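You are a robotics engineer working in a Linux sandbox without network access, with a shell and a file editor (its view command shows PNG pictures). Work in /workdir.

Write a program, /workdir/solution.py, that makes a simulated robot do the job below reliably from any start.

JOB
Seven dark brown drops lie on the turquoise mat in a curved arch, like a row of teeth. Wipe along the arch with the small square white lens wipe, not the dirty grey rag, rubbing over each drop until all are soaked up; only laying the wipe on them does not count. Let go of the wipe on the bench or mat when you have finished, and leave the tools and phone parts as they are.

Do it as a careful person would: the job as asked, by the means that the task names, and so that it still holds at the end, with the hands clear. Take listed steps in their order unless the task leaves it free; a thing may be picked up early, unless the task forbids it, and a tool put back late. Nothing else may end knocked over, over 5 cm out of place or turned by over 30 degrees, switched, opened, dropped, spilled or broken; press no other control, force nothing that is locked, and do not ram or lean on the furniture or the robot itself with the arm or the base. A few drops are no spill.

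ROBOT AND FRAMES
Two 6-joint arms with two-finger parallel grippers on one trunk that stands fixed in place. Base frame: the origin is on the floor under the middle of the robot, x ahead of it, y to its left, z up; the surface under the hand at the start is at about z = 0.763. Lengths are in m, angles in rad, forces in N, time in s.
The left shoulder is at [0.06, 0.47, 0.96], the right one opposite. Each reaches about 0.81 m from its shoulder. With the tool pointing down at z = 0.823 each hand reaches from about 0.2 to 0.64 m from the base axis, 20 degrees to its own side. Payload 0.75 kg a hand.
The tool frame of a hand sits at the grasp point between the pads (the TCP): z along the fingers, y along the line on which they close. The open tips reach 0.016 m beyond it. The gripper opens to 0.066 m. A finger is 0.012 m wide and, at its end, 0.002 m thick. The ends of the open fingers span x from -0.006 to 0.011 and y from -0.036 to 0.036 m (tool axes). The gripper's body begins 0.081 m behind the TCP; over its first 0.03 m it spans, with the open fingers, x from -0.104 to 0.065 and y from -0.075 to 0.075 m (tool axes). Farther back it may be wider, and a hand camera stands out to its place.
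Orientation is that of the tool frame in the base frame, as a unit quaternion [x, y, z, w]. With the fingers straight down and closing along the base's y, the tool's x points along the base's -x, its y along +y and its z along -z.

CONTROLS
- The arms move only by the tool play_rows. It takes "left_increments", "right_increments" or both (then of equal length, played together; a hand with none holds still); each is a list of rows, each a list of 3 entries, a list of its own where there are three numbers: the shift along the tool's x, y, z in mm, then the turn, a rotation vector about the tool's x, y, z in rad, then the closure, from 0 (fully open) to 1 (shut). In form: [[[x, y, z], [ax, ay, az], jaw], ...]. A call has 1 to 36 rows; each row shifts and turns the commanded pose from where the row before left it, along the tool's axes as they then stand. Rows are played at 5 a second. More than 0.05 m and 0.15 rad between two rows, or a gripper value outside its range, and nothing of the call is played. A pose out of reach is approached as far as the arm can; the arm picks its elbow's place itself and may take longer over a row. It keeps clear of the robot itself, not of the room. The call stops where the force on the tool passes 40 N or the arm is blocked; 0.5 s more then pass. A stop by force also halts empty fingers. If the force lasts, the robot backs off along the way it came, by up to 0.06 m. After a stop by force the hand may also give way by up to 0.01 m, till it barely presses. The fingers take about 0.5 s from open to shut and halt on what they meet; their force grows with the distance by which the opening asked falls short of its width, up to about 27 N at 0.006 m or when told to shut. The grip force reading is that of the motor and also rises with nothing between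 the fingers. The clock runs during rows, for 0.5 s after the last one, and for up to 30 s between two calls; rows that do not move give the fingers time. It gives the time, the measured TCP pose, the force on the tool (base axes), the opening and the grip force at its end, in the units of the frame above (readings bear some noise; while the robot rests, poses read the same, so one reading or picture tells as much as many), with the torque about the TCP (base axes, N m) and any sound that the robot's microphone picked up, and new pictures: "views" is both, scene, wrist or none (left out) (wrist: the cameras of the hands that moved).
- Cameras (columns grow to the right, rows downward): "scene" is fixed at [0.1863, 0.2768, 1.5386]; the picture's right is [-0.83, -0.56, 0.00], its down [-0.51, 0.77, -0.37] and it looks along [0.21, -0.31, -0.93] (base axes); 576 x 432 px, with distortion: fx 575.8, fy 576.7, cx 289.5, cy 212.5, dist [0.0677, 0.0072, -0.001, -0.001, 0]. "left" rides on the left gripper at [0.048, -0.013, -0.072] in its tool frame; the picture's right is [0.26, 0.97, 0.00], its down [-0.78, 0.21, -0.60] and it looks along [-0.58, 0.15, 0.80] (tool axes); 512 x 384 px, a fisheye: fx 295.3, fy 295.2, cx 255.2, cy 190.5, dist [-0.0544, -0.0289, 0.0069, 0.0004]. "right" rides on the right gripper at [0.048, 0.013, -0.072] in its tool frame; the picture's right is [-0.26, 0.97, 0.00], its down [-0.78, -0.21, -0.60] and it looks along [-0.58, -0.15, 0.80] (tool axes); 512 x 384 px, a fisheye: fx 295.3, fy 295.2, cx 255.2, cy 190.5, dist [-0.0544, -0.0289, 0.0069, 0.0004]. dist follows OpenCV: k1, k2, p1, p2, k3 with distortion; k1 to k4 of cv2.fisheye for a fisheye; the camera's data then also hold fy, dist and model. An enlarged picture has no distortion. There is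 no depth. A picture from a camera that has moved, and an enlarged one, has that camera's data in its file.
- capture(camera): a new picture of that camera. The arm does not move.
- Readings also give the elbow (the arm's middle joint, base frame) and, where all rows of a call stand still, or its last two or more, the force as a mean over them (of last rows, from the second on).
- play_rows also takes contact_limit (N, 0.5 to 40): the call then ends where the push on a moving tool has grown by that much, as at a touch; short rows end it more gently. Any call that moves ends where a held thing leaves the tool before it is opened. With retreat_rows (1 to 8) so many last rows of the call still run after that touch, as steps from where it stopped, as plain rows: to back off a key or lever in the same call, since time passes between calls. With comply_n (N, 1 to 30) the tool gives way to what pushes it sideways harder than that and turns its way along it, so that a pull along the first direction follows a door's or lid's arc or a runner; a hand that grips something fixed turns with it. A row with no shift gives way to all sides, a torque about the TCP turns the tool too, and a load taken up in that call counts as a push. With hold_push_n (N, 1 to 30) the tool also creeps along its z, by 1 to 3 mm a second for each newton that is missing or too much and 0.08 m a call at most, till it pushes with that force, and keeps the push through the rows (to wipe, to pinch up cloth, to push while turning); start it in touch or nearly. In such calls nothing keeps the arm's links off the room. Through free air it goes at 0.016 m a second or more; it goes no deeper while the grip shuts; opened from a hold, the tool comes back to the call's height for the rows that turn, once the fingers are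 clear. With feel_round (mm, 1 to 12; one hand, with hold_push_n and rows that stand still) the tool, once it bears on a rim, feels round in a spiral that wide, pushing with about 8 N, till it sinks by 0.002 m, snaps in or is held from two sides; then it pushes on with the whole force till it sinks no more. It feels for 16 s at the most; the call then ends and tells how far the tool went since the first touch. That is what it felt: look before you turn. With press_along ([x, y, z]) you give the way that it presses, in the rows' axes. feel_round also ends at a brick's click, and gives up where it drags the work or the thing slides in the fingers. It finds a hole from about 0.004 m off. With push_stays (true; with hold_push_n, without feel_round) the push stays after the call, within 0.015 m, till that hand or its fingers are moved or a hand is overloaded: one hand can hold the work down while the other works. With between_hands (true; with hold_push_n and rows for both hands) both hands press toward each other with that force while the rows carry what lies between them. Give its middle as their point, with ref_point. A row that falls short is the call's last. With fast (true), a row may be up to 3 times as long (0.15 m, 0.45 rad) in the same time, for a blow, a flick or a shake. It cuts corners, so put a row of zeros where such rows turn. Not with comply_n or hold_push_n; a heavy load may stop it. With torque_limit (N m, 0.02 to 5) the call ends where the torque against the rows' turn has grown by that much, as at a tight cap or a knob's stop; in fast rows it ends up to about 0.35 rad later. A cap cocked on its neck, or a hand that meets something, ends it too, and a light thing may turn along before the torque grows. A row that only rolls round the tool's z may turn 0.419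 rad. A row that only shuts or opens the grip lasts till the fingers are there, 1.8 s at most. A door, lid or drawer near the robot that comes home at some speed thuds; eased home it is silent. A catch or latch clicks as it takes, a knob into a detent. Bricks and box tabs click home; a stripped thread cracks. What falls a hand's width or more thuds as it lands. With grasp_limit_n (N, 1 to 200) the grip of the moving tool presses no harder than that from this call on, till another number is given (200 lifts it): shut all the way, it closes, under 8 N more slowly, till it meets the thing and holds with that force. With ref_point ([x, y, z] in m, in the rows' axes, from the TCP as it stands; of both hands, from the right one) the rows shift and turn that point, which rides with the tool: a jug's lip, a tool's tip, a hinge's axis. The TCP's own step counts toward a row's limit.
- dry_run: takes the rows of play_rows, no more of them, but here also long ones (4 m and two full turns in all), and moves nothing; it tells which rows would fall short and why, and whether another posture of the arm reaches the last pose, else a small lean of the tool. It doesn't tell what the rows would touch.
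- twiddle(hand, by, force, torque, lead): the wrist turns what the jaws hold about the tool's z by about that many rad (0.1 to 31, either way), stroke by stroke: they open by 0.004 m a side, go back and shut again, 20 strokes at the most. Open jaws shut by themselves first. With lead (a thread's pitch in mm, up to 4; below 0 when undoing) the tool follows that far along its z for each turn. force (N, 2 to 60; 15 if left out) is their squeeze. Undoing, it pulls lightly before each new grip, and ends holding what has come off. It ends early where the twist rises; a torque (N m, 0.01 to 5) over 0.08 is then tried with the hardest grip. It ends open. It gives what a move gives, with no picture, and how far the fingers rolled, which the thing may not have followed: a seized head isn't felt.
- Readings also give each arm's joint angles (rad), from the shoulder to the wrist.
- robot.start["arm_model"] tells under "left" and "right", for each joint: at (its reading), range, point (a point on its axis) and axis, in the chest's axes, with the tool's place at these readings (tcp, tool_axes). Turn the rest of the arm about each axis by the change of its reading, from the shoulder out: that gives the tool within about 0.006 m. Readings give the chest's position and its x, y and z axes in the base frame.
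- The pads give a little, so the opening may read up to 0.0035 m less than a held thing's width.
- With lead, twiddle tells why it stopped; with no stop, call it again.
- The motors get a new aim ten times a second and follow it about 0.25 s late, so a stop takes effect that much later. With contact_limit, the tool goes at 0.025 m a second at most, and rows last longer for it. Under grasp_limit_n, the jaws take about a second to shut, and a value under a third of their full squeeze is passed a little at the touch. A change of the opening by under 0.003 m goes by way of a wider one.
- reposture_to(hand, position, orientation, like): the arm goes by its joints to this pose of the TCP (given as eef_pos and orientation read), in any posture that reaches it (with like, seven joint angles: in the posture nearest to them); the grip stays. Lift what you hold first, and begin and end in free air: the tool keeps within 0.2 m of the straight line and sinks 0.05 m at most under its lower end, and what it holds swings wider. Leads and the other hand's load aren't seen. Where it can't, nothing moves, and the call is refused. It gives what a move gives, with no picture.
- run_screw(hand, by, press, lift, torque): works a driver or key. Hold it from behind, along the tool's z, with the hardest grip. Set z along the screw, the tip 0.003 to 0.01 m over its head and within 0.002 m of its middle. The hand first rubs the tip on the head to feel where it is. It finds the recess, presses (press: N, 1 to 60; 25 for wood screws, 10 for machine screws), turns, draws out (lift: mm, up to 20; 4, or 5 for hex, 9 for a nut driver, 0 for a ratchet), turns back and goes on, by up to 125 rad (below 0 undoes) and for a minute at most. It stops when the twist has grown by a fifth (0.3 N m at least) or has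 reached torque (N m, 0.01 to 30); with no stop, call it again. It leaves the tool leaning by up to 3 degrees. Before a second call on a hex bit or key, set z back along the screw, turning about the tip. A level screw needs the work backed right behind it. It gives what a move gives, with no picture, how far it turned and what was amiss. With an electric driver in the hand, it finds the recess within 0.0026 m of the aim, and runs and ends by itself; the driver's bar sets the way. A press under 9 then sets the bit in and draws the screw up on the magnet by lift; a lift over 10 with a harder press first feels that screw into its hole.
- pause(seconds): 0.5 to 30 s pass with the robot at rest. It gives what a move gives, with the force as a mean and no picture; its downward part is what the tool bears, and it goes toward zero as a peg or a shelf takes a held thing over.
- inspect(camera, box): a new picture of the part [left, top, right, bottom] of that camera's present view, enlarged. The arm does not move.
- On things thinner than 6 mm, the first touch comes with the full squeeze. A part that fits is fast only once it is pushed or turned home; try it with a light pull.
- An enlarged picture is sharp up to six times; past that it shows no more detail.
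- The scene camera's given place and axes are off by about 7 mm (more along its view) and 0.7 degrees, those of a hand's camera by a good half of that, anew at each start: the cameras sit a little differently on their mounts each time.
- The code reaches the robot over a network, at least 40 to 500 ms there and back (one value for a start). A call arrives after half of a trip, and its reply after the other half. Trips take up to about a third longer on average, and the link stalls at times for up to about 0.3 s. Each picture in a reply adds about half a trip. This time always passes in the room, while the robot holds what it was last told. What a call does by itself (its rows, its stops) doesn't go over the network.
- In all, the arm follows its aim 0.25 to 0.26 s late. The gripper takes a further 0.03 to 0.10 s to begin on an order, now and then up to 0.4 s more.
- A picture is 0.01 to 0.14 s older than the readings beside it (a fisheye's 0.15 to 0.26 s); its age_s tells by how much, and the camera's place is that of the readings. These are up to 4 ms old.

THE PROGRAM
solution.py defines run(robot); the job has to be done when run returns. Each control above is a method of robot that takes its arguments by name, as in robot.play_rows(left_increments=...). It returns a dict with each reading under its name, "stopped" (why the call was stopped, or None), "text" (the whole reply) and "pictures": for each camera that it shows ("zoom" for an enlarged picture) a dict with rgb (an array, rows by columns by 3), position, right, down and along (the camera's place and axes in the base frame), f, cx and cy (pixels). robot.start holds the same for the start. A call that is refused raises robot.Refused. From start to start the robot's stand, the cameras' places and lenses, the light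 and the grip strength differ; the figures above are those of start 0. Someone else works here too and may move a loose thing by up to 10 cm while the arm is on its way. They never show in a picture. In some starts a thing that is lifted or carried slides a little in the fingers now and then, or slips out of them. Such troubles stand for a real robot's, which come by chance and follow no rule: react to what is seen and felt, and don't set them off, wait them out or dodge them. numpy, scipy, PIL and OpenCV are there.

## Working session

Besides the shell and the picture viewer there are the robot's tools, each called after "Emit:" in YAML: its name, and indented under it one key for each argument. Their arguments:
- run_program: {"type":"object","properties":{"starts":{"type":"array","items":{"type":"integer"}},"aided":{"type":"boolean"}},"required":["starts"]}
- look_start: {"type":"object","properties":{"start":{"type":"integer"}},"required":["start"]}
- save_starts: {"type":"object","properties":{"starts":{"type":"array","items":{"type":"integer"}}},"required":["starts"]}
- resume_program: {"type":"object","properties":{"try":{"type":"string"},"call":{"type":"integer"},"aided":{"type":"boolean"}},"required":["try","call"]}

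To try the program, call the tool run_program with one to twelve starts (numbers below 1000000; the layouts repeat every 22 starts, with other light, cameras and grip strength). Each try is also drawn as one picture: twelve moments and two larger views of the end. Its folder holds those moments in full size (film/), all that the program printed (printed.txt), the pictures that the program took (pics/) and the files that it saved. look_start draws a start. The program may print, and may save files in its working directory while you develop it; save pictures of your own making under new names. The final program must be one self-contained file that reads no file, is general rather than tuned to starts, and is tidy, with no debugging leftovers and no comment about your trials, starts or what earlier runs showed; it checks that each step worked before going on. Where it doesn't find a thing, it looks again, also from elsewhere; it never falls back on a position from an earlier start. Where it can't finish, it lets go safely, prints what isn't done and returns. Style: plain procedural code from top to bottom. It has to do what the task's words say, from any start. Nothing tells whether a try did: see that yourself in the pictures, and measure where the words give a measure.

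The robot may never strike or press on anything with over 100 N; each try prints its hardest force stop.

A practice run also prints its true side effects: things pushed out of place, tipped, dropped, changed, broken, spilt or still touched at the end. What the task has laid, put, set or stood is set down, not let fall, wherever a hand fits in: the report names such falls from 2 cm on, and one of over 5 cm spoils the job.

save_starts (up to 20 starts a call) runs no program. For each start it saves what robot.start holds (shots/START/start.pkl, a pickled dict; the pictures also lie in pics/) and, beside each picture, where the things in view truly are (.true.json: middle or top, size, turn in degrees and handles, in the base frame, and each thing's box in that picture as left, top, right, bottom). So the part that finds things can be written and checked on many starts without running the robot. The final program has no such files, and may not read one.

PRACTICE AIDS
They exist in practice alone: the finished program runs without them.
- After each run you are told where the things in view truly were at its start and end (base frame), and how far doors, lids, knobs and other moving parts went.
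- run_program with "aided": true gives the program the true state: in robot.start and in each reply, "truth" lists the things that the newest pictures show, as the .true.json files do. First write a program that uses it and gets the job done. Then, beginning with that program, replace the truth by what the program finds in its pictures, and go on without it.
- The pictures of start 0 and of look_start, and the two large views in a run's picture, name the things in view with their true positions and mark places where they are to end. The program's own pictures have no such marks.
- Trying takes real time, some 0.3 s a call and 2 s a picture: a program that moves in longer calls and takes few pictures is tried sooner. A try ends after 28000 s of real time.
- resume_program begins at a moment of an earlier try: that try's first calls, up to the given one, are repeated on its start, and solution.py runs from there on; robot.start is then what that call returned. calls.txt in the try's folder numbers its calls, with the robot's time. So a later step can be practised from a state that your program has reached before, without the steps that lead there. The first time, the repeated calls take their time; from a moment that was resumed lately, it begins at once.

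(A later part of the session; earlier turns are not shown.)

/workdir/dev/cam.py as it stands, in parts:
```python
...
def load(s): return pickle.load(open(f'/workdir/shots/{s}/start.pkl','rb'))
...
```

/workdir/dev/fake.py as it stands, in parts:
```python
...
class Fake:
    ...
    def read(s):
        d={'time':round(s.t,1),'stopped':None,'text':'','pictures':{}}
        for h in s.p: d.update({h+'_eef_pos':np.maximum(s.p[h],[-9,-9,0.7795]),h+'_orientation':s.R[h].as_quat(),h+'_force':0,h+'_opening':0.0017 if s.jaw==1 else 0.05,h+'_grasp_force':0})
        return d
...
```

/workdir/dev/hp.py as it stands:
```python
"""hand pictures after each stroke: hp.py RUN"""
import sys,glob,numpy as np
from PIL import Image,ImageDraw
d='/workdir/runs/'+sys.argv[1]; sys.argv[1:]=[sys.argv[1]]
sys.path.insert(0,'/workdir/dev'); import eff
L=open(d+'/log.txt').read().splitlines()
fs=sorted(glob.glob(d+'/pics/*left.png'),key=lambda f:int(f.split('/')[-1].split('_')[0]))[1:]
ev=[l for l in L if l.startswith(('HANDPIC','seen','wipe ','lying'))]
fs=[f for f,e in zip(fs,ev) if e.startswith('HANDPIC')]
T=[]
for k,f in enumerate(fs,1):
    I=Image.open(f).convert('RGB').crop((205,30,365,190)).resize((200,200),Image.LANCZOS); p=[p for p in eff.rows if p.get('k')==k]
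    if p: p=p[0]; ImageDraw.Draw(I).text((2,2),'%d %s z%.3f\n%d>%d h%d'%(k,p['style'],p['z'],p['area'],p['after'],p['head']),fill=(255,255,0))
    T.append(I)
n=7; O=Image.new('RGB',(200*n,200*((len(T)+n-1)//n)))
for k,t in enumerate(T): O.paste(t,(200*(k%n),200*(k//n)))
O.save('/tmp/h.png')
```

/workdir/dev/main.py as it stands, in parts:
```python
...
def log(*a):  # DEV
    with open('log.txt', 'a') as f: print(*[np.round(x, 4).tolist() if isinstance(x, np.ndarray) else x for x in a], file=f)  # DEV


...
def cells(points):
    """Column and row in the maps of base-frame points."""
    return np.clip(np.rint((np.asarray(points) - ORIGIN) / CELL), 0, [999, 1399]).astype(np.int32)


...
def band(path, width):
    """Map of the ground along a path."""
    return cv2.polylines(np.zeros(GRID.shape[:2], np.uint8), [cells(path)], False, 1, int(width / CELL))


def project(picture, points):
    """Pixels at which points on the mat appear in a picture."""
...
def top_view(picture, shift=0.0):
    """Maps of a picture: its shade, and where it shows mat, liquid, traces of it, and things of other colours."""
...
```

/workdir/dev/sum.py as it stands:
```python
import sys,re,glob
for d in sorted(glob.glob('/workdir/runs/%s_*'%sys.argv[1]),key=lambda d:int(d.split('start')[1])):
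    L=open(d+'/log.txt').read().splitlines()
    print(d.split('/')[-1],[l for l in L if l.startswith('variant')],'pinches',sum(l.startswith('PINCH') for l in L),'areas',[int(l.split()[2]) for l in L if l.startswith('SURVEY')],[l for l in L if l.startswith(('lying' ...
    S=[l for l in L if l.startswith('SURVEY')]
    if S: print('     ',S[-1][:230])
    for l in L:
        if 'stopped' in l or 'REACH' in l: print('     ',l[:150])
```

Emit:
run_program:
  starts: [52,53,54,55,56,57,58,59]

```text
start 52: the program ran to its end; ended at 175 s after 100 calls; force stops 0; side effects: wipe on the floor; picture: runs/046_start52/film.png
truly, at the start (base frame, m): lens wipe middle [0.39, 0.24, 0.764], its own corners [[0.365, 0.292, 0.767], [0.343, 0.206, 0.763], [0.415, 0.189, 0.764], [0.436, 0.274, 0.766]], 100% lying open; steel spatula middle [0.358, -0.054, 0.765], turned 54.0 degrees; black tweezers arm middle [0.396, -0.049, 0.767], turned to 3.0 degrees (shut 3.0, open 0.0); black tweezers middle [0.403, -0.045, 0.764], turned 29.0 degrees; glue syringe plunger middle [0.417, -0.058, 0.766], slid to 0.0 (shut 0.0, open 0.019); glue crumb middle [0.347, -0.119, 0.764], turned -90.0 degrees; glue syringe middle [0.449, -0.039, 0.766], turned -150.0 degrees; steel spudger middle [0.442, -0.08, 0.766], turned 23.0 degrees; flux syringe plunger middle [0.387, -0.14, 0.766], slid to 0.0 (shut 0.0, open 0.019); flux syringe middle [0.424, -0.129, 0.766], turned -164.0 degrees; tape scrap middle [0.49, -0.014, 0.763], turned -90.0 degrees; data plug middle [0.341, -0.181, 0.768], turned 165.0 degrees; steel tweezers arm middle [0.413, -0.158, 0.767], turned to 3.0 degrees (shut 3.0, open 0.0); plastic disc middle [0.491, 0.12, 0.763], turned -90.0 degrees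; crumpled tape middle [0.519, 0.019, 0.773], turned -91.0 degrees; steel tweezers middle [0.419, -0.156, 0.764], turned 16.0 degrees
truly, at the end (base frame, m): lens wipe middle [0.299, 0.273, 0.005], its own corners [[0.259, 0.284, 0.014], [0.3, 0.249, 0.0], [0.33, 0.276, 0.009], [0.304, 0.313, 0.013]], 55% lying open; contact strip middle [0.344, 0.427, 0.76], turned -90.0 degrees; contact strip middle [0.338, 0.429, 0.76], turned -90.0 degrees; tape wad middle [0.341, 0.442, 0.761], turned -90.0 degrees; laminator lid middle [0.436, 0.602, 0.861], turned to -0.0 degrees (shut 0.0, open 100.0); new screen middle [0.443, 0.38, 0.769], turned -178.0 degrees; open phone frame middle [0.435, 0.378, 0.765], turned 179.0 degrees; backlight panel middle [0.427, 0.375, 0.761], turned -177.0 degrees; film tab middle [0.397, 0.336, 0.76], turned -90.0 degrees; vacuum laminator middle [0.435, 0.602, 0.806], turned -90.0 degrees; spray pump middle [0.635, 0.427, 0.924], slid to -0.0 (shut 0.0, open 0.006); foil scrap middle [0.532, 0.439, 0.76], turned -90.0 degrees; six key middle [0.551, 0.404, 0.774], slid to -0.0 (shut 0.0, open 0.001); nine key middle [0.551, 0.411, 0.774], slid to -0.0 (shut 0.0, open 0.001); three key middle [0.55, 0.397, 0.774], slid to -0.0 (shut 0.0, open 0.001); hash key middle [0.552, 0.417, 0.774], slid to -0.0 (shut 0.0, open 0.001)
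truly, parts that move: black tweezers arm turns from 3 (shut) to 0 (open) degrees: 3 at the start, 3 to 3 on the way, 3 at the end; glue syringe plunger slides from 0 (shut) to 19 (open) mm: 0 at the start, 0 to 0 on the way, 0 at the end; flux syringe plunger slides from 0 (shut) to 19 (open) mm: 0 at the start, 0 to 0 on the way, 0 at the end; steel tweezers arm turns from 3 (shut) to 0 (open) degrees: 3 at the start, 3 to 3 on the way, 3 at the end; laminator power switch turns from -12 (shut) to 12 (open) degrees: -12 at the start, -12 to -12 on the way, -12 at the end; laminator lid turns from 0 (shut) to 100 (open) degrees: -0 at the start, -0 to -0 on the way, -0 at the end; laminator start button slides from 0 (shut) to 2 (open) mm: -0 at the start, -0 to -0 on the way, -0 at the end; spray pump slides from 0 (shut) to 6 (open) mm: -0 at the start, -0 to -0 on the way, -0 at the end
Not done: the mat could not be seen, so no drop is wiped.
Not done: the wipe was let go, but is not seen lying on the mat.

start 53: the program ran to its end; ended at 70 s after 42 calls; force stops 0; side effects: none; picture: runs/046_start53/film.png
truly, at the start (base frame, m): lens wipe middle [0.39, 0.19, 0.764], its own corners [[0.365, 0.242, 0.767], [0.343, 0.156, 0.763], [0.415, 0.139, 0.764], [0.436, 0.224, 0.766]], 100% lying open; steel spatula middle [0.358, -0.104, 0.765], turned 54.0 degrees; spray pump middle [0.635, 0.377, 0.924], slid to -0.0 (shut 0.0, open 0.006); new screen middle [0.443, 0.33, 0.769], turned -178.0 degrees; black tweezers arm middle [0.396, -0.099, 0.767], turned to 3.0 degrees (shut 3.0, open 0.0); black tweezers middle [0.403, -0.095, 0.764], turned 29.0 degrees; open phone frame middle [0.435, 0.328, 0.765], turned 179.0 degrees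; backlight panel middle [0.426, 0.325, 0.761], turned -177.0 degrees; glue crumb middle [0.347, -0.169, 0.764], turned -90.0 degrees; glue syringe plunger middle [0.417, -0.108, 0.766], slid to 0.0 (shut 0.0, open 0.019); three key middle [0.55, 0.347, 0.774], slid to -0.0 (shut 0.0, open 0.001); six key middle [0.551, 0.354, 0.774], slid to -0.0 (shut 0.0, open 0.001); nine key middle [0.551, 0.361, 0.774], slid to -0.0 (shut 0.0, open 0.001); hash key middle [0.552, 0.367, 0.774], slid to -0.0 (shut 0.0, open 0.001); film tab middle [0.397, 0.286, 0.76], turned -90.0 degrees; okay key middle [0.562, 0.336, 0.774], slid to -0.0 (shut 0.0, open 0.001)
truly, at the end (base frame, m): lens wipe middle [0.351, 0.191, 0.768], its own corners [[0.393, 0.214, 0.775], [0.323, 0.224, 0.766], [0.322, 0.184, 0.77], [0.376, 0.148, 0.765]], 68% lying open; laminator lid middle [0.436, 0.552, 0.861], turned to -0.0 degrees (shut 0.0, open 100.0); laminator power switch middle [0.297, 0.525, 0.809], turned to -12.0 degrees (shut -12.0, open 12.0); tape wad middle [0.341, 0.392, 0.761], turned -90.0 degrees; vacuum laminator middle [0.435, 0.552, 0.806], turned -90.0 degrees; contact strip middle [0.344, 0.377, 0.76], turned -90.0 degrees; contact strip middle [0.338, 0.379, 0.76], turned -90.0 degrees; new screen middle [0.443, 0.33, 0.769], turned -178.0 degrees; open phone frame middle [0.435, 0.328, 0.765], turned 179.0 degrees; backlight panel middle [0.426, 0.325, 0.761], turned -177.0 degrees; film tab middle [0.397, 0.286, 0.76], turned -90.0 degrees; foil scrap middle [0.532, 0.389, 0.76], turned -90.0 degrees; plastic spacer middle [0.537, 0.399, 0.761], turned -90.0 degrees; hash key middle [0.552, 0.367, 0.774], slid to -0.0 (shut 0.0, open 0.001); nine key middle [0.551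, 0.361, 0.774], slid to -0.0 (shut 0.0, open 0.001); six key middle [0.551, 0.354, 0.774], slid to -0.0 (shut 0.0, open 0.001)
truly, parts that move: spray pump slides from 0 (shut) to 6 (open) mm: -0 at the start, -0 to -0 on the way, -0 at the end; black tweezers arm turns from 3 (shut) to 0 (open) degrees: 3 at the start, 3 to 3 on the way, 3 at the end; glue syringe plunger slides from 0 (shut) to 19 (open) mm: 0 at the start, 0 to 0 on the way, 0 at the end; three key slides from 0 (shut) to 1 (open) mm: -0 at the start, -0 to -0 on the way, -0 at the end; six key slides from 0 (shut) to 1 (open) mm: -0 at the start, -0 to -0 on the way, -0 at the end; nine key slides from 0 (shut) to 1 (open) mm: -0 at the start, -0 to -0 on the way, -0 at the end; hash key slides from 0 (shut) to 1 (open) mm: -0 at the start, -0 to -0 on the way, -0 at the end; okay key slides from 0 (shut) to 1 (open) mm: -0 at the start, -0 to -0 on the way, -0 at the end
Not done: the mat could not be seen, so no drop is wiped.

start 54: the program ran to its end; ended at 269 s after 101 calls; force stops 0; side effects: none; picture: runs/046_start54/film.png
truly, at the start (base frame, m): lens wipe middle [0.34, 0.24, 0.764], its own corners [[0.315, 0.292, 0.767], [0.293, 0.207, 0.763], [0.365, 0.189, 0.764], [0.386, 0.274, 0.766]], 100% lying open; steel spatula middle [0.308, -0.054, 0.765], turned 54.0 degrees; black tweezers arm middle [0.346, -0.049, 0.767], turned to 3.0 degrees (shut 3.0, open 0.0); black tweezers middle [0.353, -0.045, 0.764], turned 29.0 degrees; glue syringe plunger middle [0.367, -0.057, 0.766], slid to 0.0 (shut 0.0, open 0.019); laminator lid middle [0.386, 0.602, 0.861], turned to -0.0 degrees (shut 0.0, open 100.0); glue syringe middle [0.399, -0.039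, 0.766], turned -150.0 degrees; glue crumb middle [0.297, -0.119, 0.764], turned -90.0 degrees; steel spudger middle [0.392, -0.08, 0.766], turned 23.0 degrees; tape scrap middle [0.44, -0.014, 0.763], turned -90.0 degrees; new screen middle [0.392, 0.38, 0.769], turned -178.0 degrees; tape wad middle [0.291, 0.442, 0.761], turned -90.0 degrees; contact strip middle [0.293, 0.427, 0.76], turned -90.0 degrees; flux syringe plunger middle [0.337, -0.14, 0.766], slid to 0.0 (shut 0.0, open 0.019); contact strip middle [0.288, 0.429, 0.76], turned -90.0 degrees; vacuum laminator middle [0.385, 0.602, 0.806], turned -90.0 degrees
truly, at the end (base frame, m): lens wipe middle [0.316, 0.245, 0.767], its own corners [[0.32, 0.246, 0.764], [0.317, 0.248, 0.763], [0.316, 0.242, 0.764], [0.314, 0.241, 0.763]], 5% lying open; laminator lid middle [0.386, 0.602, 0.861], turned to -0.0 degrees (shut 0.0, open 100.0); new screen middle [0.392, 0.38, 0.769], turned -178.0 degrees; spray pump middle [0.585, 0.427, 0.924], slid to -0.0 (shut 0.0, open 0.006); open phone frame middle [0.385, 0.378, 0.765], turned 179.0 degrees; backlight panel middle [0.376, 0.375, 0.761], turned -177.0 degrees; contact strip middle [0.293, 0.427, 0.76], turned -90.0 degrees; tape wad middle [0.291, 0.442, 0.761], turned -90.0 degrees; contact strip middle [0.288, 0.429, 0.76], turned -90.0 degrees; film tab middle [0.347, 0.336, 0.76], turned -90.0 degrees; vacuum laminator middle [0.385, 0.602, 0.806], turned -90.0 degrees; keypad phone middle [0.511, 0.374, 0.767], turned -94.0 degrees; frame clip middle [0.441, 0.277, 0.765], turned -90.0 degrees; charging port flex middle [0.434, 0.266, 0.766], turned -118.0 degrees; alcohol spray bottle middle [0.585, 0.427, 0.835], turned -90.0 degrees; lens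 ring middle [0.469, 0.263, 0.764], turned -90.0 degrees
truly, parts that move: black tweezers arm turns from 3 (shut) to 0 (open) degrees: 3 at the start, 3 to 3 on the way, 3 at the end; glue syringe plunger slides from 0 (shut) to 19 (open) mm: 0 at the start, 0 to 0 on the way, 0 at the end; laminator lid turns from 0 (shut) to 100 (open) degrees: -0 at the start, -0 to -0 on the way, -0 at the end; flux syringe plunger slides from 0 (shut) to 19 (open) mm: 0 at the start, 0 to 0 on the way, 0 at the end; laminator power switch turns from -12 (shut) to 12 (open) degrees: -12 at the start, -12 to -12 on the way, -12 at the end; spray pump slides from 0 (shut) to 6 (open) mm: -0 at the start, -0 to -0 on the way, -0 at the end; steel tweezers arm turns from 3 (shut) to 0 (open) degrees: 3 at the start, 3 to 3 on the way, 3 at the end
The arch is wiped, and no drop is to be seen on the mat.

start 55: the program ran to its end; ended at 440 s after 181 calls; force stops 0; side effects: none; picture: runs/046_start55/film.png
truly, at the start (base frame, m): lens wipe middle [0.39, 0.24, 0.764], its own corners [[0.365, 0.292, 0.767], [0.343, 0.206, 0.763], [0.415, 0.189, 0.764], [0.436, 0.274, 0.766]], 100% lying open; laminator lid middle [0.436, 0.602, 0.861], turned to -0.0 degrees (shut 0.0, open 100.0); new screen middle [0.443, 0.38, 0.769], turned -178.0 degrees; tape wad middle [0.341, 0.442, 0.761], turned -90.0 degrees; open phone frame middle [0.435, 0.378, 0.765], turned 179.0 degrees; contact strip middle [0.344, 0.427, 0.76], turned -90.0 degrees; steel spatula middle [0.358, -0.054, 0.765], turned 54.0 degrees; contact strip middle [0.338, 0.429, 0.76], turned -90.0 degrees; backlight panel middle [0.427, 0.375, 0.761], turned -177.0 degrees; black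 tweezers arm middle [0.396, -0.049, 0.767], turned to 3.0 degrees (shut 3.0, open 0.0); black tweezers middle [0.403, -0.045, 0.764], turned 29.0 degrees; film tab middle [0.397, 0.336, 0.76], turned -90.0 degrees; glue crumb middle [0.347, -0.119, 0.764], turned -90.0 degrees; vacuum laminator middle [0.435, 0.602, 0.806], turned -90.0 degrees; laminator power switch middle [0.297, 0.575, 0.809], turned to -12.0 degrees (shut -12.0, open 12.0); glue syringe plunger middle [0.417, -0.058, 0.766], slid to 0.0 (shut 0.0, open 0.019)
truly, at the end (base frame, m): lens wipe middle [0.35, 0.237, 0.764], its own corners [[0.369, 0.241, 0.763], [0.355, 0.242, 0.763], [0.351, 0.227, 0.763], [0.352, 0.226, 0.764]], 12% lying open; contact strip middle [0.344, 0.427, 0.76], turned -90.0 degrees; contact strip middle [0.338, 0.429, 0.76], turned -90.0 degrees; tape wad middle [0.341, 0.442, 0.761], turned -90.0 degrees; laminator lid middle [0.436, 0.602, 0.861], turned to -0.0 degrees (shut 0.0, open 100.0); new screen middle [0.443, 0.38, 0.769], turned -178.0 degrees; open phone frame middle [0.435, 0.378, 0.765], turned 179.0 degrees; backlight panel middle [0.427, 0.375, 0.761], turned -177.0 degrees; laminator power switch middle [0.297, 0.575, 0.809], turned to -12.0 degrees (shut -12.0, open 12.0); film tab middle [0.397, 0.336, 0.76], turned -90.0 degrees; vacuum laminator middle [0.435, 0.602, 0.806], turned -90.0 degrees; side key middle [0.447, 0.287, 0.766], turned -90.0 degrees; laminator start button middle [0.301, 0.62, 0.81], slid to -0.0 (shut 0.0, open 0.002); foil scrap middle [0.532, 0.439, 0.76], turned -90.0 degrees; six key middle [0.551, 0.404, 0.774], slid to -0.0 (shut 0.0, open 0.001); nine key middle [0.551, 0.411, 0.774], slid to -0.0 (shut 0.0,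 open 0.001)
truly, parts that move: laminator lid turns from 0 (shut) to 100 (open) degrees: -0 at the start, -0 to -0 on the way, -0 at the end; black tweezers arm turns from 3 (shut) to 0 (open) degrees: 3 at the start, 3 to 3 on the way, 3 at the end; laminator power switch turns from -12 (shut) to 12 (open) degrees: -12 at the start, -12 to -12 on the way, -12 at the end; glue syringe plunger slides from 0 (shut) to 19 (open) mm: 0 at the start, 0 to 0 on the way, 0 at the end; nine key slides from 0 (shut) to 1 (open) mm: -0 at the start, -0 to -0 on the way, -0 at the end; hash key slides from 0 (shut) to 1 (open) mm: -0 at the start, -0 to -0 on the way, -0 at the end; six key slides from 0 (shut) to 1 (open) mm: -0 at the start, -0 to -0 on the way, -0 at the end; laminator start button slides from 0 (shut) to 2 (open) mm: -0 at the start, -0 to -0 on the way, -0 at the end
Not done: 5 droplet(s), 108 mm2 in all, are left on the mat.

start 56: the program ran to its end; ended at 404 s after 166 calls; force stops 0; side effects: none; picture: runs/046_start56/film.png
truly, at the start (base frame, m): lens wipe middle [0.39, 0.19, 0.764], its own corners [[0.365, 0.242, 0.767], [0.343, 0.156, 0.763], [0.415, 0.139, 0.764], [0.436, 0.224, 0.766]], 100% lying open; new screen middle [0.443, 0.33, 0.769], turned -178.0 degrees; open phone frame middle [0.435, 0.328, 0.765], turned 179.0 degrees; backlight panel middle [0.426, 0.325, 0.761], turned -177.0 degrees; film tab middle [0.397, 0.286, 0.76], turned -90.0 degrees; spray pump middle [0.635, 0.377, 0.924], slid to -0.0 (shut 0.0, open 0.006); three key middle [0.55, 0.347, 0.774], slid to -0.0 (shut 0.0, open 0.001); six key middle [0.551, 0.354, 0.774], slid to -0.0 (shut 0.0, open 0.001); nine key middle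 [0.551, 0.361, 0.774], slid to -0.0 (shut 0.0, open 0.001); contact strip middle [0.344, 0.377, 0.76], turned -90.0 degrees; contact strip middle [0.338, 0.379, 0.76], turned -90.0 degrees; tape wad middle [0.341, 0.392, 0.761], turned -90.0 degrees; okay key middle [0.562, 0.336, 0.774], slid to -0.0 (shut 0.0, open 0.001); five key middle [0.563, 0.353, 0.774], slid to -0.0 (shut 0.0, open 0.001); foil scrap middle [0.532, 0.389, 0.76], turned -90.0 degrees; plastic spacer middle [0.537, 0.399, 0.761], turned -90.0 degrees
truly, at the end (base frame, m): lens wipe middle [0.361, 0.19, 0.764], its own corners [[0.368, 0.19, 0.767], [0.372, 0.196, 0.763], [0.362, 0.184, 0.763], [0.372, 0.181, 0.763]], 10% lying open; laminator lid middle [0.436, 0.552, 0.861], turned to -0.0 degrees (shut 0.0, open 100.0); laminator power switch middle [0.297, 0.525, 0.809], turned to -12.0 degrees (shut -12.0, open 12.0); tape wad middle [0.341, 0.392, 0.761], turned -90.0 degrees; contact strip middle [0.344, 0.377, 0.76], turned -90.0 degrees; vacuum laminator middle [0.435, 0.552, 0.806], turned -90.0 degrees; contact strip middle [0.338, 0.379, 0.76], turned -90.0 degrees; new screen middle [0.443, 0.33, 0.769], turned -178.0 degrees; open phone frame middle [0.435, 0.328, 0.765], turned 179.0 degrees; backlight panel middle [0.426, 0.325, 0.761], turned -177.0 degrees; film tab middle [0.397, 0.286, 0.76], turned -90.0 degrees; foil scrap middle [0.532, 0.389, 0.76], turned -90.0 degrees; plastic spacer middle [0.537, 0.399, 0.761], turned -90.0 degrees; hash key middle [0.552, 0.367, 0.774], slid to -0.0 (shut 0.0, open 0.001); nine key middle [0.551, 0.361, 0.774], slid to -0.0 (shut 0.0, open 0.001); six key middle [0.551, 0.354, 0.774], slid to -0.0 (shut 0.0, open 0.001)
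truly, parts that move: spray pump slides from 0 (shut) to 6 (open) mm: -0 at the start, -0 to -0 on the way, -0 at the end; three key slides from 0 (shut) to 1 (open) mm: -0 at the start, -0 to -0 on the way, -0 at the end; six key slides from 0 (shut) to 1 (open) mm: -0 at the start, -0 to -0 on the way, -0 at the end; nine key slides from 0 (shut) to 1 (open) mm: -0 at the start, -0 to -0 on the way, -0 at the end; okay key slides from 0 (shut) to 1 (open) mm: -0 at the start, -0 to -0 on the way, -0 at the end; five key slides from 0 (shut) to 1 (open) mm: -0 at the start, -0 to -0 on the way, -0 at the end; laminator lid turns from 0 (shut) to 100 (open) degrees: -0 at the start, -0 to -0 on the way, -0 at the end; laminator power switch turns from -12 (shut) to 12 (open) degrees: -12 at the start, -12 to -12 on the way, -12 at the end
Not done: 4 droplet(s), 95 mm2 in all, are left on the mat.

start 57: the program ran to its end; ended at 389 s after 153 calls; force stops 0; side effects: none; picture: runs/046_start57/film.png
truly, at the start (base frame, m): lens wipe middle [0.34, 0.24, 0.764], its own corners [[0.315, 0.292, 0.767], [0.293, 0.206, 0.763], [0.365, 0.189, 0.764], [0.386, 0.274, 0.766]], 100% lying open; steel spatula middle [0.308, -0.054, 0.765], turned 54.0 degrees; black tweezers arm middle [0.346, -0.049, 0.767], turned to 3.0 degrees (shut 3.0, open 0.0); black tweezers middle [0.353, -0.045, 0.764], turned 29.0 degrees; new screen middle [0.393, 0.38, 0.769], turned -178.0 degrees; glue syringe plunger middle [0.367, -0.058, 0.766], slid to 0.0 (shut 0.0, open 0.019); open phone frame middle [0.385, 0.378, 0.765], turned 179.0 degrees; backlight panel middle [0.377, 0.375, 0.761], turned -177.0 degrees; glue syringe middle [0.399, -0.039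, 0.766], turned -150.0 degrees; spray pump middle [0.585, 0.427, 0.924], slid to -0.0 (shut 0.0, open 0.006); laminator lid middle [0.386, 0.602, 0.861], turned to -0.0 degrees (shut 0.0, open 100.0); film tab middle [0.347, 0.336, 0.76], turned -90.0 degrees; contact strip middle [0.294, 0.427, 0.76], turned -90.0 degrees; glue crumb middle [0.297, -0.119, 0.764], turned -90.0 degrees; six key middle [0.501, 0.404, 0.774], slid to -0.0 (shut 0.0, open 0.001); three key middle [0.5, 0.397, 0.774], slid to -0.0 (shut 0.0, open 0.001)
truly, at the end (base frame, m): lens wipe middle [0.306, 0.239, 0.764], its own corners [[0.327, 0.236, 0.763], [0.313, 0.247, 0.763], [0.307, 0.23, 0.765], [0.325, 0.233, 0.763]], 14% lying open; laminator lid middle [0.386, 0.602, 0.861], turned to -0.0 degrees (shut 0.0, open 100.0); new screen middle [0.393, 0.38, 0.769], turned -178.0 degrees; open phone frame middle [0.385, 0.378, 0.765], turned 179.0 degrees; backlight panel middle [0.377, 0.375, 0.761], turned -177.0 degrees; contact strip middle [0.294, 0.427, 0.76], turned -90.0 degrees; tape wad middle [0.291, 0.442, 0.761], turned -90.0 degrees; contact strip middle [0.288, 0.429, 0.76], turned -90.0 degrees; film tab middle [0.347, 0.336, 0.76], turned -90.0 degrees; vacuum laminator middle [0.385, 0.602, 0.806], turned -90.0 degrees; nine key middle [0.501, 0.411, 0.774], slid to -0.0 (shut 0.0, open 0.001); hash key middle [0.502, 0.417, 0.774], slid to -0.0 (shut 0.0, open 0.001); foil scrap middle [0.482, 0.439, 0.76], turned -90.0 degrees; keypad phone middle [0.511, 0.374, 0.767], turned -94.0 degrees; charging port flex middle [0.434, 0.266, 0.766], turned -118.0 degrees; alcohol spray bottle middle [0.585, 0.427, 0.835], turned -90.0 degrees
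truly, parts that move: black tweezers arm turns from 3 (shut) to 0 (open) degrees: 3 at the start, 3 to 3 on the way, 3 at the end; glue syringe plunger slides from 0 (shut) to 19 (open) mm: 0 at the start, 0 to 0 on the way, 0 at the end; spray pump slides from 0 (shut) to 6 (open) mm: -0 at the start, -0 to -0 on the way, -0 at the end; laminator lid turns from 0 (shut) to 100 (open) degrees: -0 at the start, -0 to -0 on the way, -0 at the end; six key slides from 0 (shut) to 1 (open) mm: -0 at the start, -0 to -0 on the way, -0 at the end; three key slides from 0 (shut) to 1 (open) mm: -0 at the start, -0 to -0 on the way, -0 at the end; nine key slides from 0 (shut) to 1 (open) mm: -0 at the start, -0 to -0 on the way, -0 at the end; hash key slides from 0 (shut) to 1 (open) mm: -0 at the start, -0 to -0 on the way, -0 at the end
The arch is wiped, and no drop is to be seen on the mat.

start 58: the program ran to its end; ended at 455 s after 177 calls; force stops 0; side effects: none; picture: runs/046_start58/film.png
truly, at the start (base frame, m): lens wipe middle [0.39, 0.24, 0.764], its own corners [[0.365, 0.292, 0.767], [0.343, 0.206, 0.763], [0.415, 0.189, 0.764], [0.436, 0.274, 0.766]], 100% lying open; steel spatula middle [0.358, -0.054, 0.765], turned 54.0 degrees; black tweezers arm middle [0.396, -0.049, 0.767], turned to 3.0 degrees (shut 3.0, open 0.0); black tweezers middle [0.403, -0.045, 0.764], turned 29.0 degrees; glue syringe plunger middle [0.417, -0.058, 0.766], slid to 0.0 (shut 0.0, open 0.019); glue syringe middle [0.449, -0.039, 0.766], turned -150.0 degrees; flux syringe plunger middle [0.387, -0.14, 0.766], slid to 0.0 (shut 0.0, open 0.019); steel spudger middle [0.442, -0.08, 0.766], turned 23.0 degrees; flux syringe middle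 [0.424, -0.129, 0.766], turned -164.0 degrees; data plug middle [0.341, -0.181, 0.768], turned 165.0 degrees; steel tweezers arm middle [0.413, -0.158, 0.767], turned to 3.0 degrees (shut 3.0, open 0.0); steel tweezers middle [0.419, -0.156, 0.764], turned 16.0 degrees; tape scrap middle [0.49, -0.014, 0.763], turned -90.0 degrees; abrasive pad middle [0.358, -0.213, 0.767], turned -91.0 degrees; new screen middle [0.443, 0.38, 0.769], turned -178.0 degrees; crumpled tape middle [0.519, 0.019, 0.773], turned -91.0 degrees
truly, at the end (base frame, m): lens wipe middle [0.36, 0.235, 0.764], its own corners [[0.377, 0.24, 0.763], [0.367, 0.24, 0.763], [0.358, 0.23, 0.764], [0.365, 0.232, 0.764]], 11% lying open; laminator lid middle [0.436, 0.602, 0.861], turned to -0.0 degrees (shut 0.0, open 100.0); contact strip middle [0.344, 0.427, 0.76], turned -90.0 degrees; tape wad middle [0.341, 0.442, 0.761], turned -90.0 degrees; contact strip middle [0.338, 0.429, 0.76], turned -90.0 degrees; new screen middle [0.443, 0.38, 0.769], turned -178.0 degrees; open phone frame middle [0.435, 0.378, 0.765], turned 179.0 degrees; backlight panel middle [0.427, 0.375, 0.761], turned -177.0 degrees; laminator power switch middle [0.297, 0.575, 0.809], turned to -12.0 degrees (shut -12.0, open 12.0); film tab middle [0.397, 0.336, 0.76], turned -90.0 degrees; vacuum laminator middle [0.435, 0.602, 0.806], turned -90.0 degrees; laminator start button middle [0.301, 0.62, 0.81], slid to -0.0 (shut 0.0, open 0.002); side key middle [0.447, 0.287, 0.766], turned -90.0 degrees; foil scrap middle [0.532, 0.439, 0.76], turned -90.0 degrees; nine key middle [0.551, 0.411, 0.774], slid to -0.0 (shut 0.0, open 0.001); six key middle [0.551, 0.404, 0.774], slid to -0.0 (shut 0.0, open 0.001)
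truly, parts that move: black tweezers arm turns from 3 (shut) to 0 (open) degrees: 3 at the start, 3 to 3 on the way, 3 at the end; glue syringe plunger slides from 0 (shut) to 19 (open) mm: 0 at the start, 0 to 0 on the way, 0 at the end; flux syringe plunger slides from 0 (shut) to 19 (open) mm: 0 at the start, 0 to 0 on the way, 0 at the end; steel tweezers arm turns from 3 (shut) to 0 (open) degrees: 3 at the start, 3 to 3 on the way, 3 at the end; spray pump slides from 0 (shut) to 6 (open) mm: -0 at the start, -0 to -0 on the way, -0 at the end; laminator lid turns from 0 (shut) to 100 (open) degrees: -0 at the start, -0 to -0 on the way, -0 at the end; three key slides from 0 (shut) to 1 (open) mm: -0 at the start, -0 to -0 on the way, -0 at the end; six key slides from 0 (shut) to 1 (open) mm: -0 at the start, -0 to -0 on the way, -0 at the end
Not done: 5 droplet(s), 170 mm2 in all, are left on the mat.

start 59: the program ran to its end; ended at 394 s after 148 calls; force stops 0; side effects: none; picture: runs/046_start59/film.png
truly, at the start (base frame, m): lens wipe middle [0.34, 0.24, 0.764], its own corners [[0.315, 0.292, 0.767], [0.293, 0.206, 0.763], [0.365, 0.189, 0.764], [0.386, 0.274, 0.766]], 100% lying open; steel spatula middle [0.308, -0.054, 0.765], turned 54.0 degrees; black tweezers arm middle [0.346, -0.049, 0.767], turned to 3.0 degrees (shut 3.0, open 0.0); black tweezers middle [0.353, -0.045, 0.764], turned 29.0 degrees; glue syringe plunger middle [0.367, -0.058, 0.766], slid to 0.0 (shut 0.0, open 0.019); glue syringe middle [0.399, -0.039, 0.766], turned -150.0 degrees; glue crumb middle [0.297, -0.119, 0.764], turned -90.0 degrees; new screen middle [0.393, 0.38, 0.769], turned -178.0 degrees; open phone frame middle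 [0.385, 0.378, 0.765], turned 179.0 degrees; backlight panel middle [0.377, 0.375, 0.761], turned -177.0 degrees; steel spudger middle [0.392, -0.08, 0.766], turned 23.0 degrees; film tab middle [0.347, 0.336, 0.76], turned -90.0 degrees; contact strip middle [0.294, 0.427, 0.76], turned -90.0 degrees; contact strip middle [0.288, 0.429, 0.76], turned -90.0 degrees; tape wad middle [0.291, 0.442, 0.761], turned -90.0 degrees; flux syringe plunger middle [0.337, -0.14, 0.766], slid to 0.0 (shut 0.0, open 0.019)
truly, at the end (base frame, m): lens wipe middle [0.294, 0.236, 0.764], its own corners [[0.314, 0.245, 0.763], [0.288, 0.244, 0.763], [0.294, 0.223, 0.763], [0.32, 0.23, 0.763]], 19% lying open; laminator lid middle [0.386, 0.602, 0.861], turned to -0.0 degrees (shut 0.0, open 100.0); new screen middle [0.393, 0.38, 0.769], turned -178.0 degrees; spray pump middle [0.585, 0.427, 0.924], slid to -0.0 (shut 0.0, open 0.006); open phone frame middle [0.385, 0.378, 0.765], turned 179.0 degrees; backlight panel middle [0.377, 0.375, 0.761], turned -177.0 degrees; contact strip middle [0.294, 0.427, 0.76], turned -90.0 degrees; tape wad middle [0.291, 0.442, 0.761], turned -90.0 degrees; contact strip middle [0.288, 0.429, 0.76], turned -90.0 degrees; film tab middle [0.347, 0.336, 0.76], turned -90.0 degrees; vacuum laminator middle [0.385, 0.602, 0.806], turned -90.0 degrees; laminator power switch middle [0.247, 0.575, 0.809], turned to -12.0 degrees (shut -12.0, open 12.0); plastic spacer middle [0.487, 0.449, 0.761], turned -90.0 degrees; side key middle [0.397, 0.287, 0.766], turned -90.0 degrees; okay key middle [0.512, 0.386, 0.774], slid to -0.0 (shut 0.0, open 0.001); keypad phone middle [0.511, 0.374, 0.767], turned -94.0 degrees
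truly, parts that move: black tweezers arm turns from 3 (shut) to 0 (open) degrees: 3 at the start, 3 to 3 on the way, 3 at the end; glue syringe plunger slides from 0 (shut) to 19 (open) mm: 0 at the start, 0 to 0 on the way, 0 at the end; flux syringe plunger slides from 0 (shut) to 19 (open) mm: 0 at the start, 0 to 0 on the way, 0 at the end; laminator lid turns from 0 (shut) to 100 (open) degrees: -0 at the start, -0 to -0 on the way, -0 at the end; spray pump slides from 0 (shut) to 6 (open) mm: -0 at the start, -0 to -0 on the way, -0 at the end; one key slides from 0 (shut) to 1 (open) mm: -0 at the start, -0 to -0 on the way, -0 at the end; laminator power switch turns from -12 (shut) to 12 (open) degrees: -12 at the start, -12 to -12 on the way, -12 at the end; seven key slides from 0 (shut) to 1 (open) mm: -0 at the start, -0 to -0 on the way, -0 at the end
Not done: 7 droplet(s), 387 mm2 in all, are left on the mat.
```

```bash
cd /workdir/dev; python sum.py 046 | cut -c1-260; for s in 52 53; do echo == $s; grep -n -E "hidden|PINCH|lying|wipe " ../runs/046_start$s/log.txt | head -30; done
```

```text
046_start52 [] pinches 1 areas [] ['lying [0.3535, 0.2498] None [0.3763, 0.2288]', 'lying [0.3526, 0.2499] None [0.3763, 0.2288]', 'lying None None [0.3763, 0.2288]', 'lying [0.4221, 0.0622] None [0.3763, 0.2288]', 'lying [0.3954, 0.0579] None [0.3763, 0.2288]
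046_start53 [] pinches 1 areas [] ['lying [0.3623, 0.1898] [0.3677, 0.1894] [0.3729, 0.176]']
046_start54 [] pinches 1 areas [388, 185, 0] ['lying [0.3864, 0.2242] [0.3751, 0.2482] [0.325, 0.2275]', 'lying [0.3187, 0.2442] [0.3182, 0.2451] [0.325, 0.2275]']
      SURVEY area 0 []
046_start55 [] pinches 2 areas [362, 109, 159, 126, 85, 108] ['lying [0.3461, 0.2342] [0.353, 0.236] [0.3723, 0.2266]']
      SURVEY area 108 [(44, 0.443, 0.046), (35, 0.431, 0.031), (13, 0.427, 0.058), (10, 0.433, 0.128), (6, 0.413, 0.027)]
046_start56 [] pinches 1 areas [445, 236, 171, 98, 120, 95] ['lying [0.3611, 0.1913] [0.3662, 0.1918] [0.3739, 0.1813]']
      SURVEY area 95 [(51, 0.37, 0.116), (26, 0.363, -0.031), (11, 0.453, 0.044), (6, 0.374, -0.011)]
046_start57 [] pinches 1 areas [325, 191, 97, 48, 47, 0] ['lying [0.3051, 0.2397] [0.3113, 0.2385] [0.3226, 0.2328]']
      SURVEY area 0 []
046_start58 [] pinches 1 areas [460, 412, 306, 266, 224, 170] ['lying [0.361, 0.2286] [0.3656, 0.2297] [0.3754, 0.2192]']
      SURVEY area 170 [(83, 0.38, 0.147), (43, 0.375, 0.028), (19, 0.415, 0.199), (15, 0.414, 0.154), (11, 0.428, 0.018)]
046_start59 [] pinches 1 areas [533, 510, 519, 500, 519, 387] ['lying [0.2859, 0.2289] [0.2936, 0.229] [0.3054, 0.2301]']
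      SURVEY area 387 [(99, 0.376, 0.114), (86, 0.334, 0.109), (83, 0.36, 0.156), (74, 0.372, 0.137), (24, 0.357, 0.062), (12, 0.354, 0.137), (8, 0.374, 0.07)]
== 52
15:wipe [0.3923, 0.2413] hand camera [0.3941, 0.2395]
22:PINCH 0 True 0.0019 4.3
25:hidden 220.25 t 49.5
28:hidden 221.75 t 53.1
31:hidden 221.24999999999997 t 56.7
34:hidden 221.24999999999997 t 61.1
44:lying [0.3535, 0.2498] None [0.3763, 0.2288]
55:lying [0.3526, 0.2499] None [0.3763, 0.2288]
66:lying None None [0.3763, 0.2288]
77:lying [0.4221, 0.0622] None [0.3763, 0.2288]
88:lying [0.3954, 0.0579] None [0.3763, 0.2288]
== 53
11:wipe [0.3895, 0.1856] hand camera [0.3873, 0.1828]
18:PINCH 0 True 0.0015 22.5
21:hidden 217.25 t 32.2
24:hidden 219.99999999999997 t 35.9
27:hidden 218.99999999999997 t 39.1
30:hidden 220.25 t 43.0
40:lying [0.3623, 0.1898] [0.3677, 0.1894] [0.3729, 0.176]
```

View /workdir/runs/046_start52/film.png

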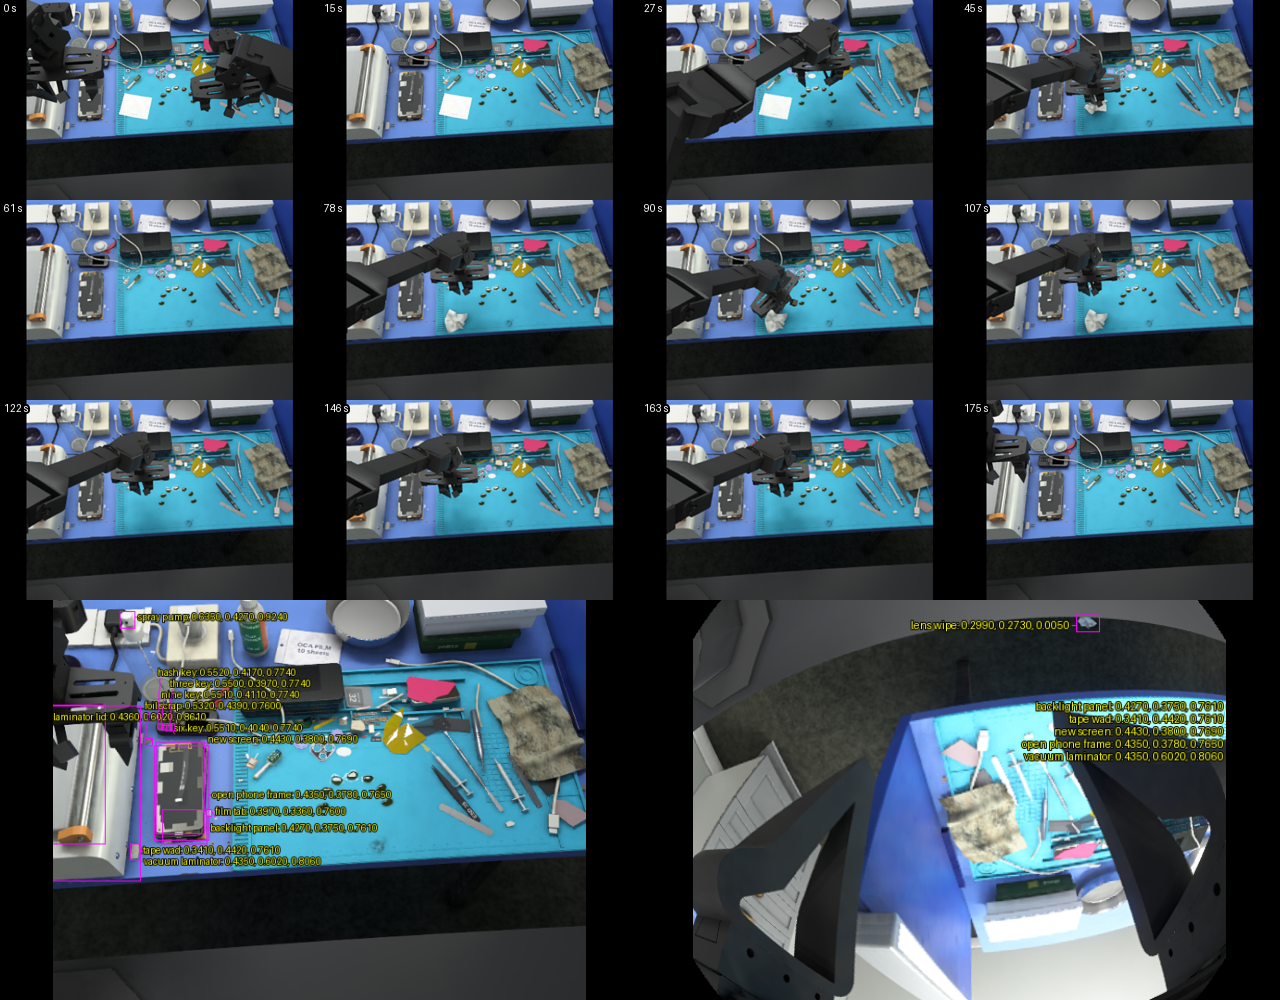

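```bash
cd /workdir/dev; cat > dbg.py <<'E'
import sys,glob,json,re,ast,numpy as np,cv2
sys.path.insert(0,'/workdir/dev')
import main as M
from PIL import Image
def lp(f):
    j=json.load(open(f[:-4]+'.json')); p={k:(np.array(v) if isinstance(v,list) else v) for k,v in j.items()}
    p['rgb']=np.array(Image.open(f).convert('RGB')); return p
def info(run):
    d='/workdir/runs/'+run; L=open(d+'/log.txt').read().splitlines()
    shift=np.array(ast.literal_eval(re.search(r'shift (\[.*?\])',[l for l in L if l.startswith('seen')][0]).group(1)))
    arch=np.array(ast.literal_eval([l for l in L if l.startswith('arch [')][0][5:]))+shift
    fs=sorted(glob.glob(d+'/pics/*.png'),key=lambda f:int(f.split('/')[-1].split('_')[0]))
    return d,L,shift,arch,fs
def rect(p,shift=0.0):
    uv=M.project(p,M.GRID-shift).astype(np.float32); return cv2.remap(p['rgb'],uv[...,0],uv[...,1],cv2.INTER_LINEAR)
def crop(im,c,h=0.1,w=0.12):
    (c0,r0),(c1,r1)=M.cells(c-[h,w]),M.cells(c+[h,w]); return np.ascontiguousarray(np.transpose(im[r0:r1,c0:c1],(1,0,2))[::-1,::-1])
E
python - <<'E'
from dbg import *
T=[]
for run in ('046_start52','046_start53'):
    d,L,shift,arch,fs=info(run); print([f.split('/')[-1] for f in fs])
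    p=lp([f for f in fs if 'zoom' in f][-1]); v=M.top_view(p,shift); im=rect(p,shift); o=im.copy(); o[v['dark']]=(255,0,0); o[v['dark']&(M.band(arch,0.05)>0)]=(255,0,255)
    T.append(np.hstack([crop(im,arch.mean(0)),crop(o,arch.mean(0))]))
d,L,shift,arch,fs=info('046_start52'); H=[f for f in fs if 'left' in f][-10:]
row=np.hstack([cv2.resize(lp(f)['rgb'],(320,240)) for f in (H[0],H[1],H[3])])
Image.fromarray(np.vstack(T+[row])).save('/tmp/o.png')
E
```

```text
['000_scene.png', '000_left.png', '000_right.png', '003_scene.png', '004_zoom.png', '006_scene.png', '007_zoom.png', '009_scene.png', '010_zoom.png', '015_left.png', '021_left.png', '032_zoom.png', '035_zoom.png', '037_zoom.png', '040_zoom.png', '052_left.png', '056_left.png', '069_left.png', '072_left.png', '085_left.png', '088_left.png', '100_left.png', '104_left.png', '116_left.png', '119_left.png', '123_scene.png']
['000_scene.png', '000_left.png', '000_right.png', '003_scene.png', '004_zoom.png', '009_left.png', '015_left.png', '025_zoom.png', '028_zoom.png', '030_zoom.png', '033_zoom.png', '045_left.png', '048_left.png', '052_scene.png']
```

View /tmp/o.png

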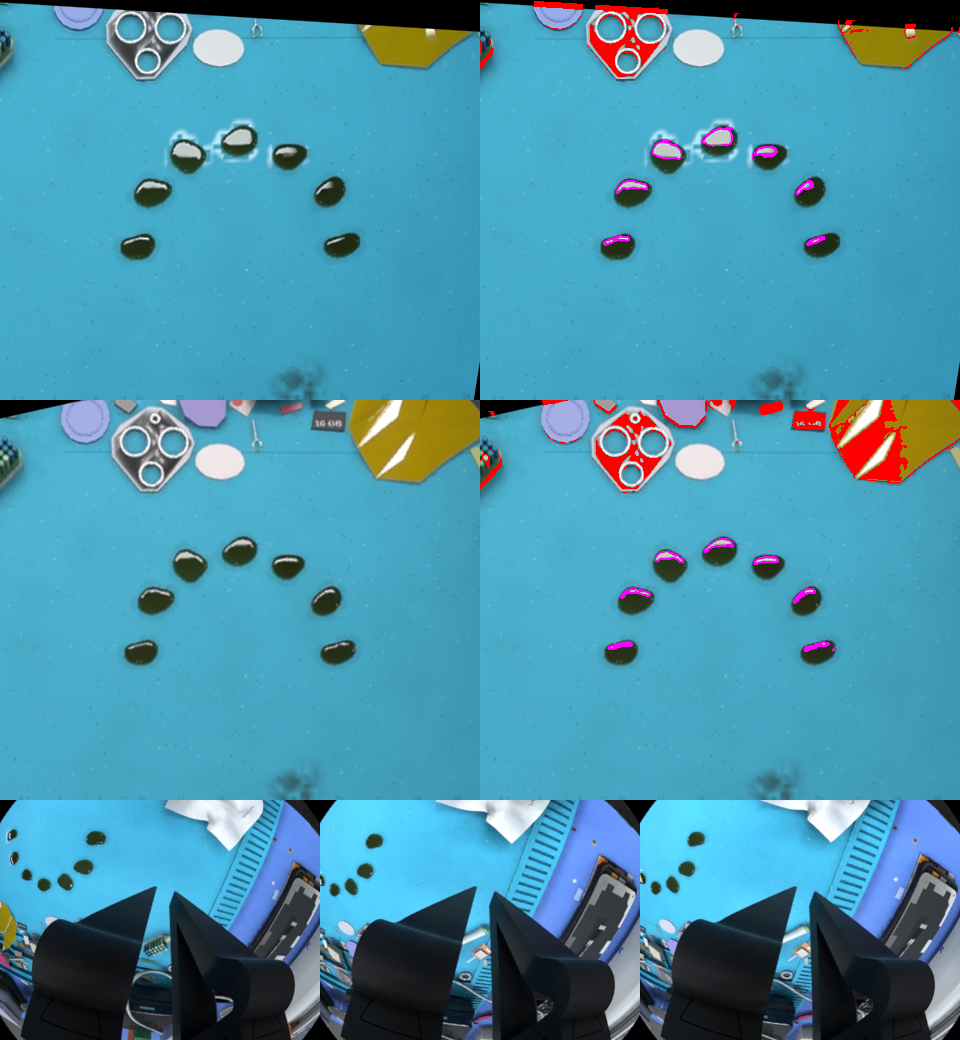

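```bash
cd /workdir/dev; grep -h -E "^arch|^seen" ../runs/046_start52/log.txt | cut -c1-330; cat > reg.py <<'E'
import sys,numpy as np
import eff
R=[p for p in eff.rows if 'style' in p and p['area']>=10]
y=np.array([min(p['after']/p['area'],1.5) for p in R]); S=np.array([p['style'] for p in R]); runs=np.array([p['run'] for p in R])
yc=y.copy()
for r in np.unique(runs): print(r,(runs==r).sum(),y[runs==r].mean().round(2)); yc[runs==r]-=y[runs==r].mean()
for k in range(S.shape[1]):
    print('factor',k,[(v,int((S[:,k]==v).sum()),round(y[S[:,k]==v].mean(),2),round(yc[S[:,k]==v].mean(),2),round(yc[S[:,k]==v].std()/np.sqrt((S[:,k]==v).sum()),2)) for v in np.unique(S[:,k]).tolist()])
for name,f in (('rnd',lambda p:p['rnd']),('z',lambda p:round(p['z']/0.003)*3),('head',lambda p:int(round(p['head']/60))%6*60)):
    g=np.array([f(p) for p in R]); print(name,[(v,int((g==v).sum()),float(round(y[g==v].mean(),2))) for v in np.unique(g).tolist()])
E
python reg.py 046 | sed 's/np.float64//g'; python hp.py 046_start59; cp /tmp/h.png /tmp/h1.png; python hp.py 046_start57; python -c "
from PIL import Image
a,b=Image.open('/tmp/h1.png'),Image.open('/tmp/h.png'); O=Image.new('RGB',(a.width,a.height+b.height)); O.paste(a,(0,0)); O.paste(b,(0,a.height)); O.save('/tmp/h.png'); print(O.size)"
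```

```text
arch [[0.402, 0.1562], [0.4283, 0.1491], [0.4447, 0.1312], [0.4464, 0.0799], [0.4292, 0.0604], [0.4029, 0.0545]]
seen [[0.3974, 0.1577], [0.4234, 0.1506], [0.4402, 0.1331], [0.4395, 0.0834], [0.4221, 0.0645], [0.3963, 0.0593]] shift [-0.0057, 0.0027] from 6
046_start54 6 0.01
046_start55 18 0.42
046_start56 18 0.41
046_start57 15 0.32
046_start58 19 0.53
046_start59 15 0.78
factor 0 [(0.007, 33, (0.46), (-0.0), (0.09)), (0.011, 30, (0.47), (0.02), (0.08)), (0.015, 28, (0.44), (-0.01), (0.1))]
factor 1 [(0.002, 47, (0.47), (0.01), (0.07)), (0.009, 44, (0.45), (-0.01), (0.07))]
factor 2 [(0.007, 47, (0.37), (-0.09), (0.07)), (0.025, 44, (0.55), (0.1), (0.07))]
factor 3 [(0.01, 49, (0.47), (0.0), (0.07)), (0.025, 42, (0.45), (-0.0), (0.07))]
rnd [(1, 20, 0.35), (2, 22, 0.52), (3, 18, 0.51), (4, 16, 0.46), (5, 15, 0.45)]
z [(780, 1, 0.21), (783, 24, 0.39), (786, 19, 0.49), (789, 24, 0.5), (792, 16, 0.51), (795, 5, 0.35), (798, 2, 0.52)]
head [(0, 17, 0.26), (60, 15, 0.4), (120, 17, 0.57), (180, 3, 1.11), (240, 31, 0.44), (300, 8, 0.6)]
(1400, 1200)
```

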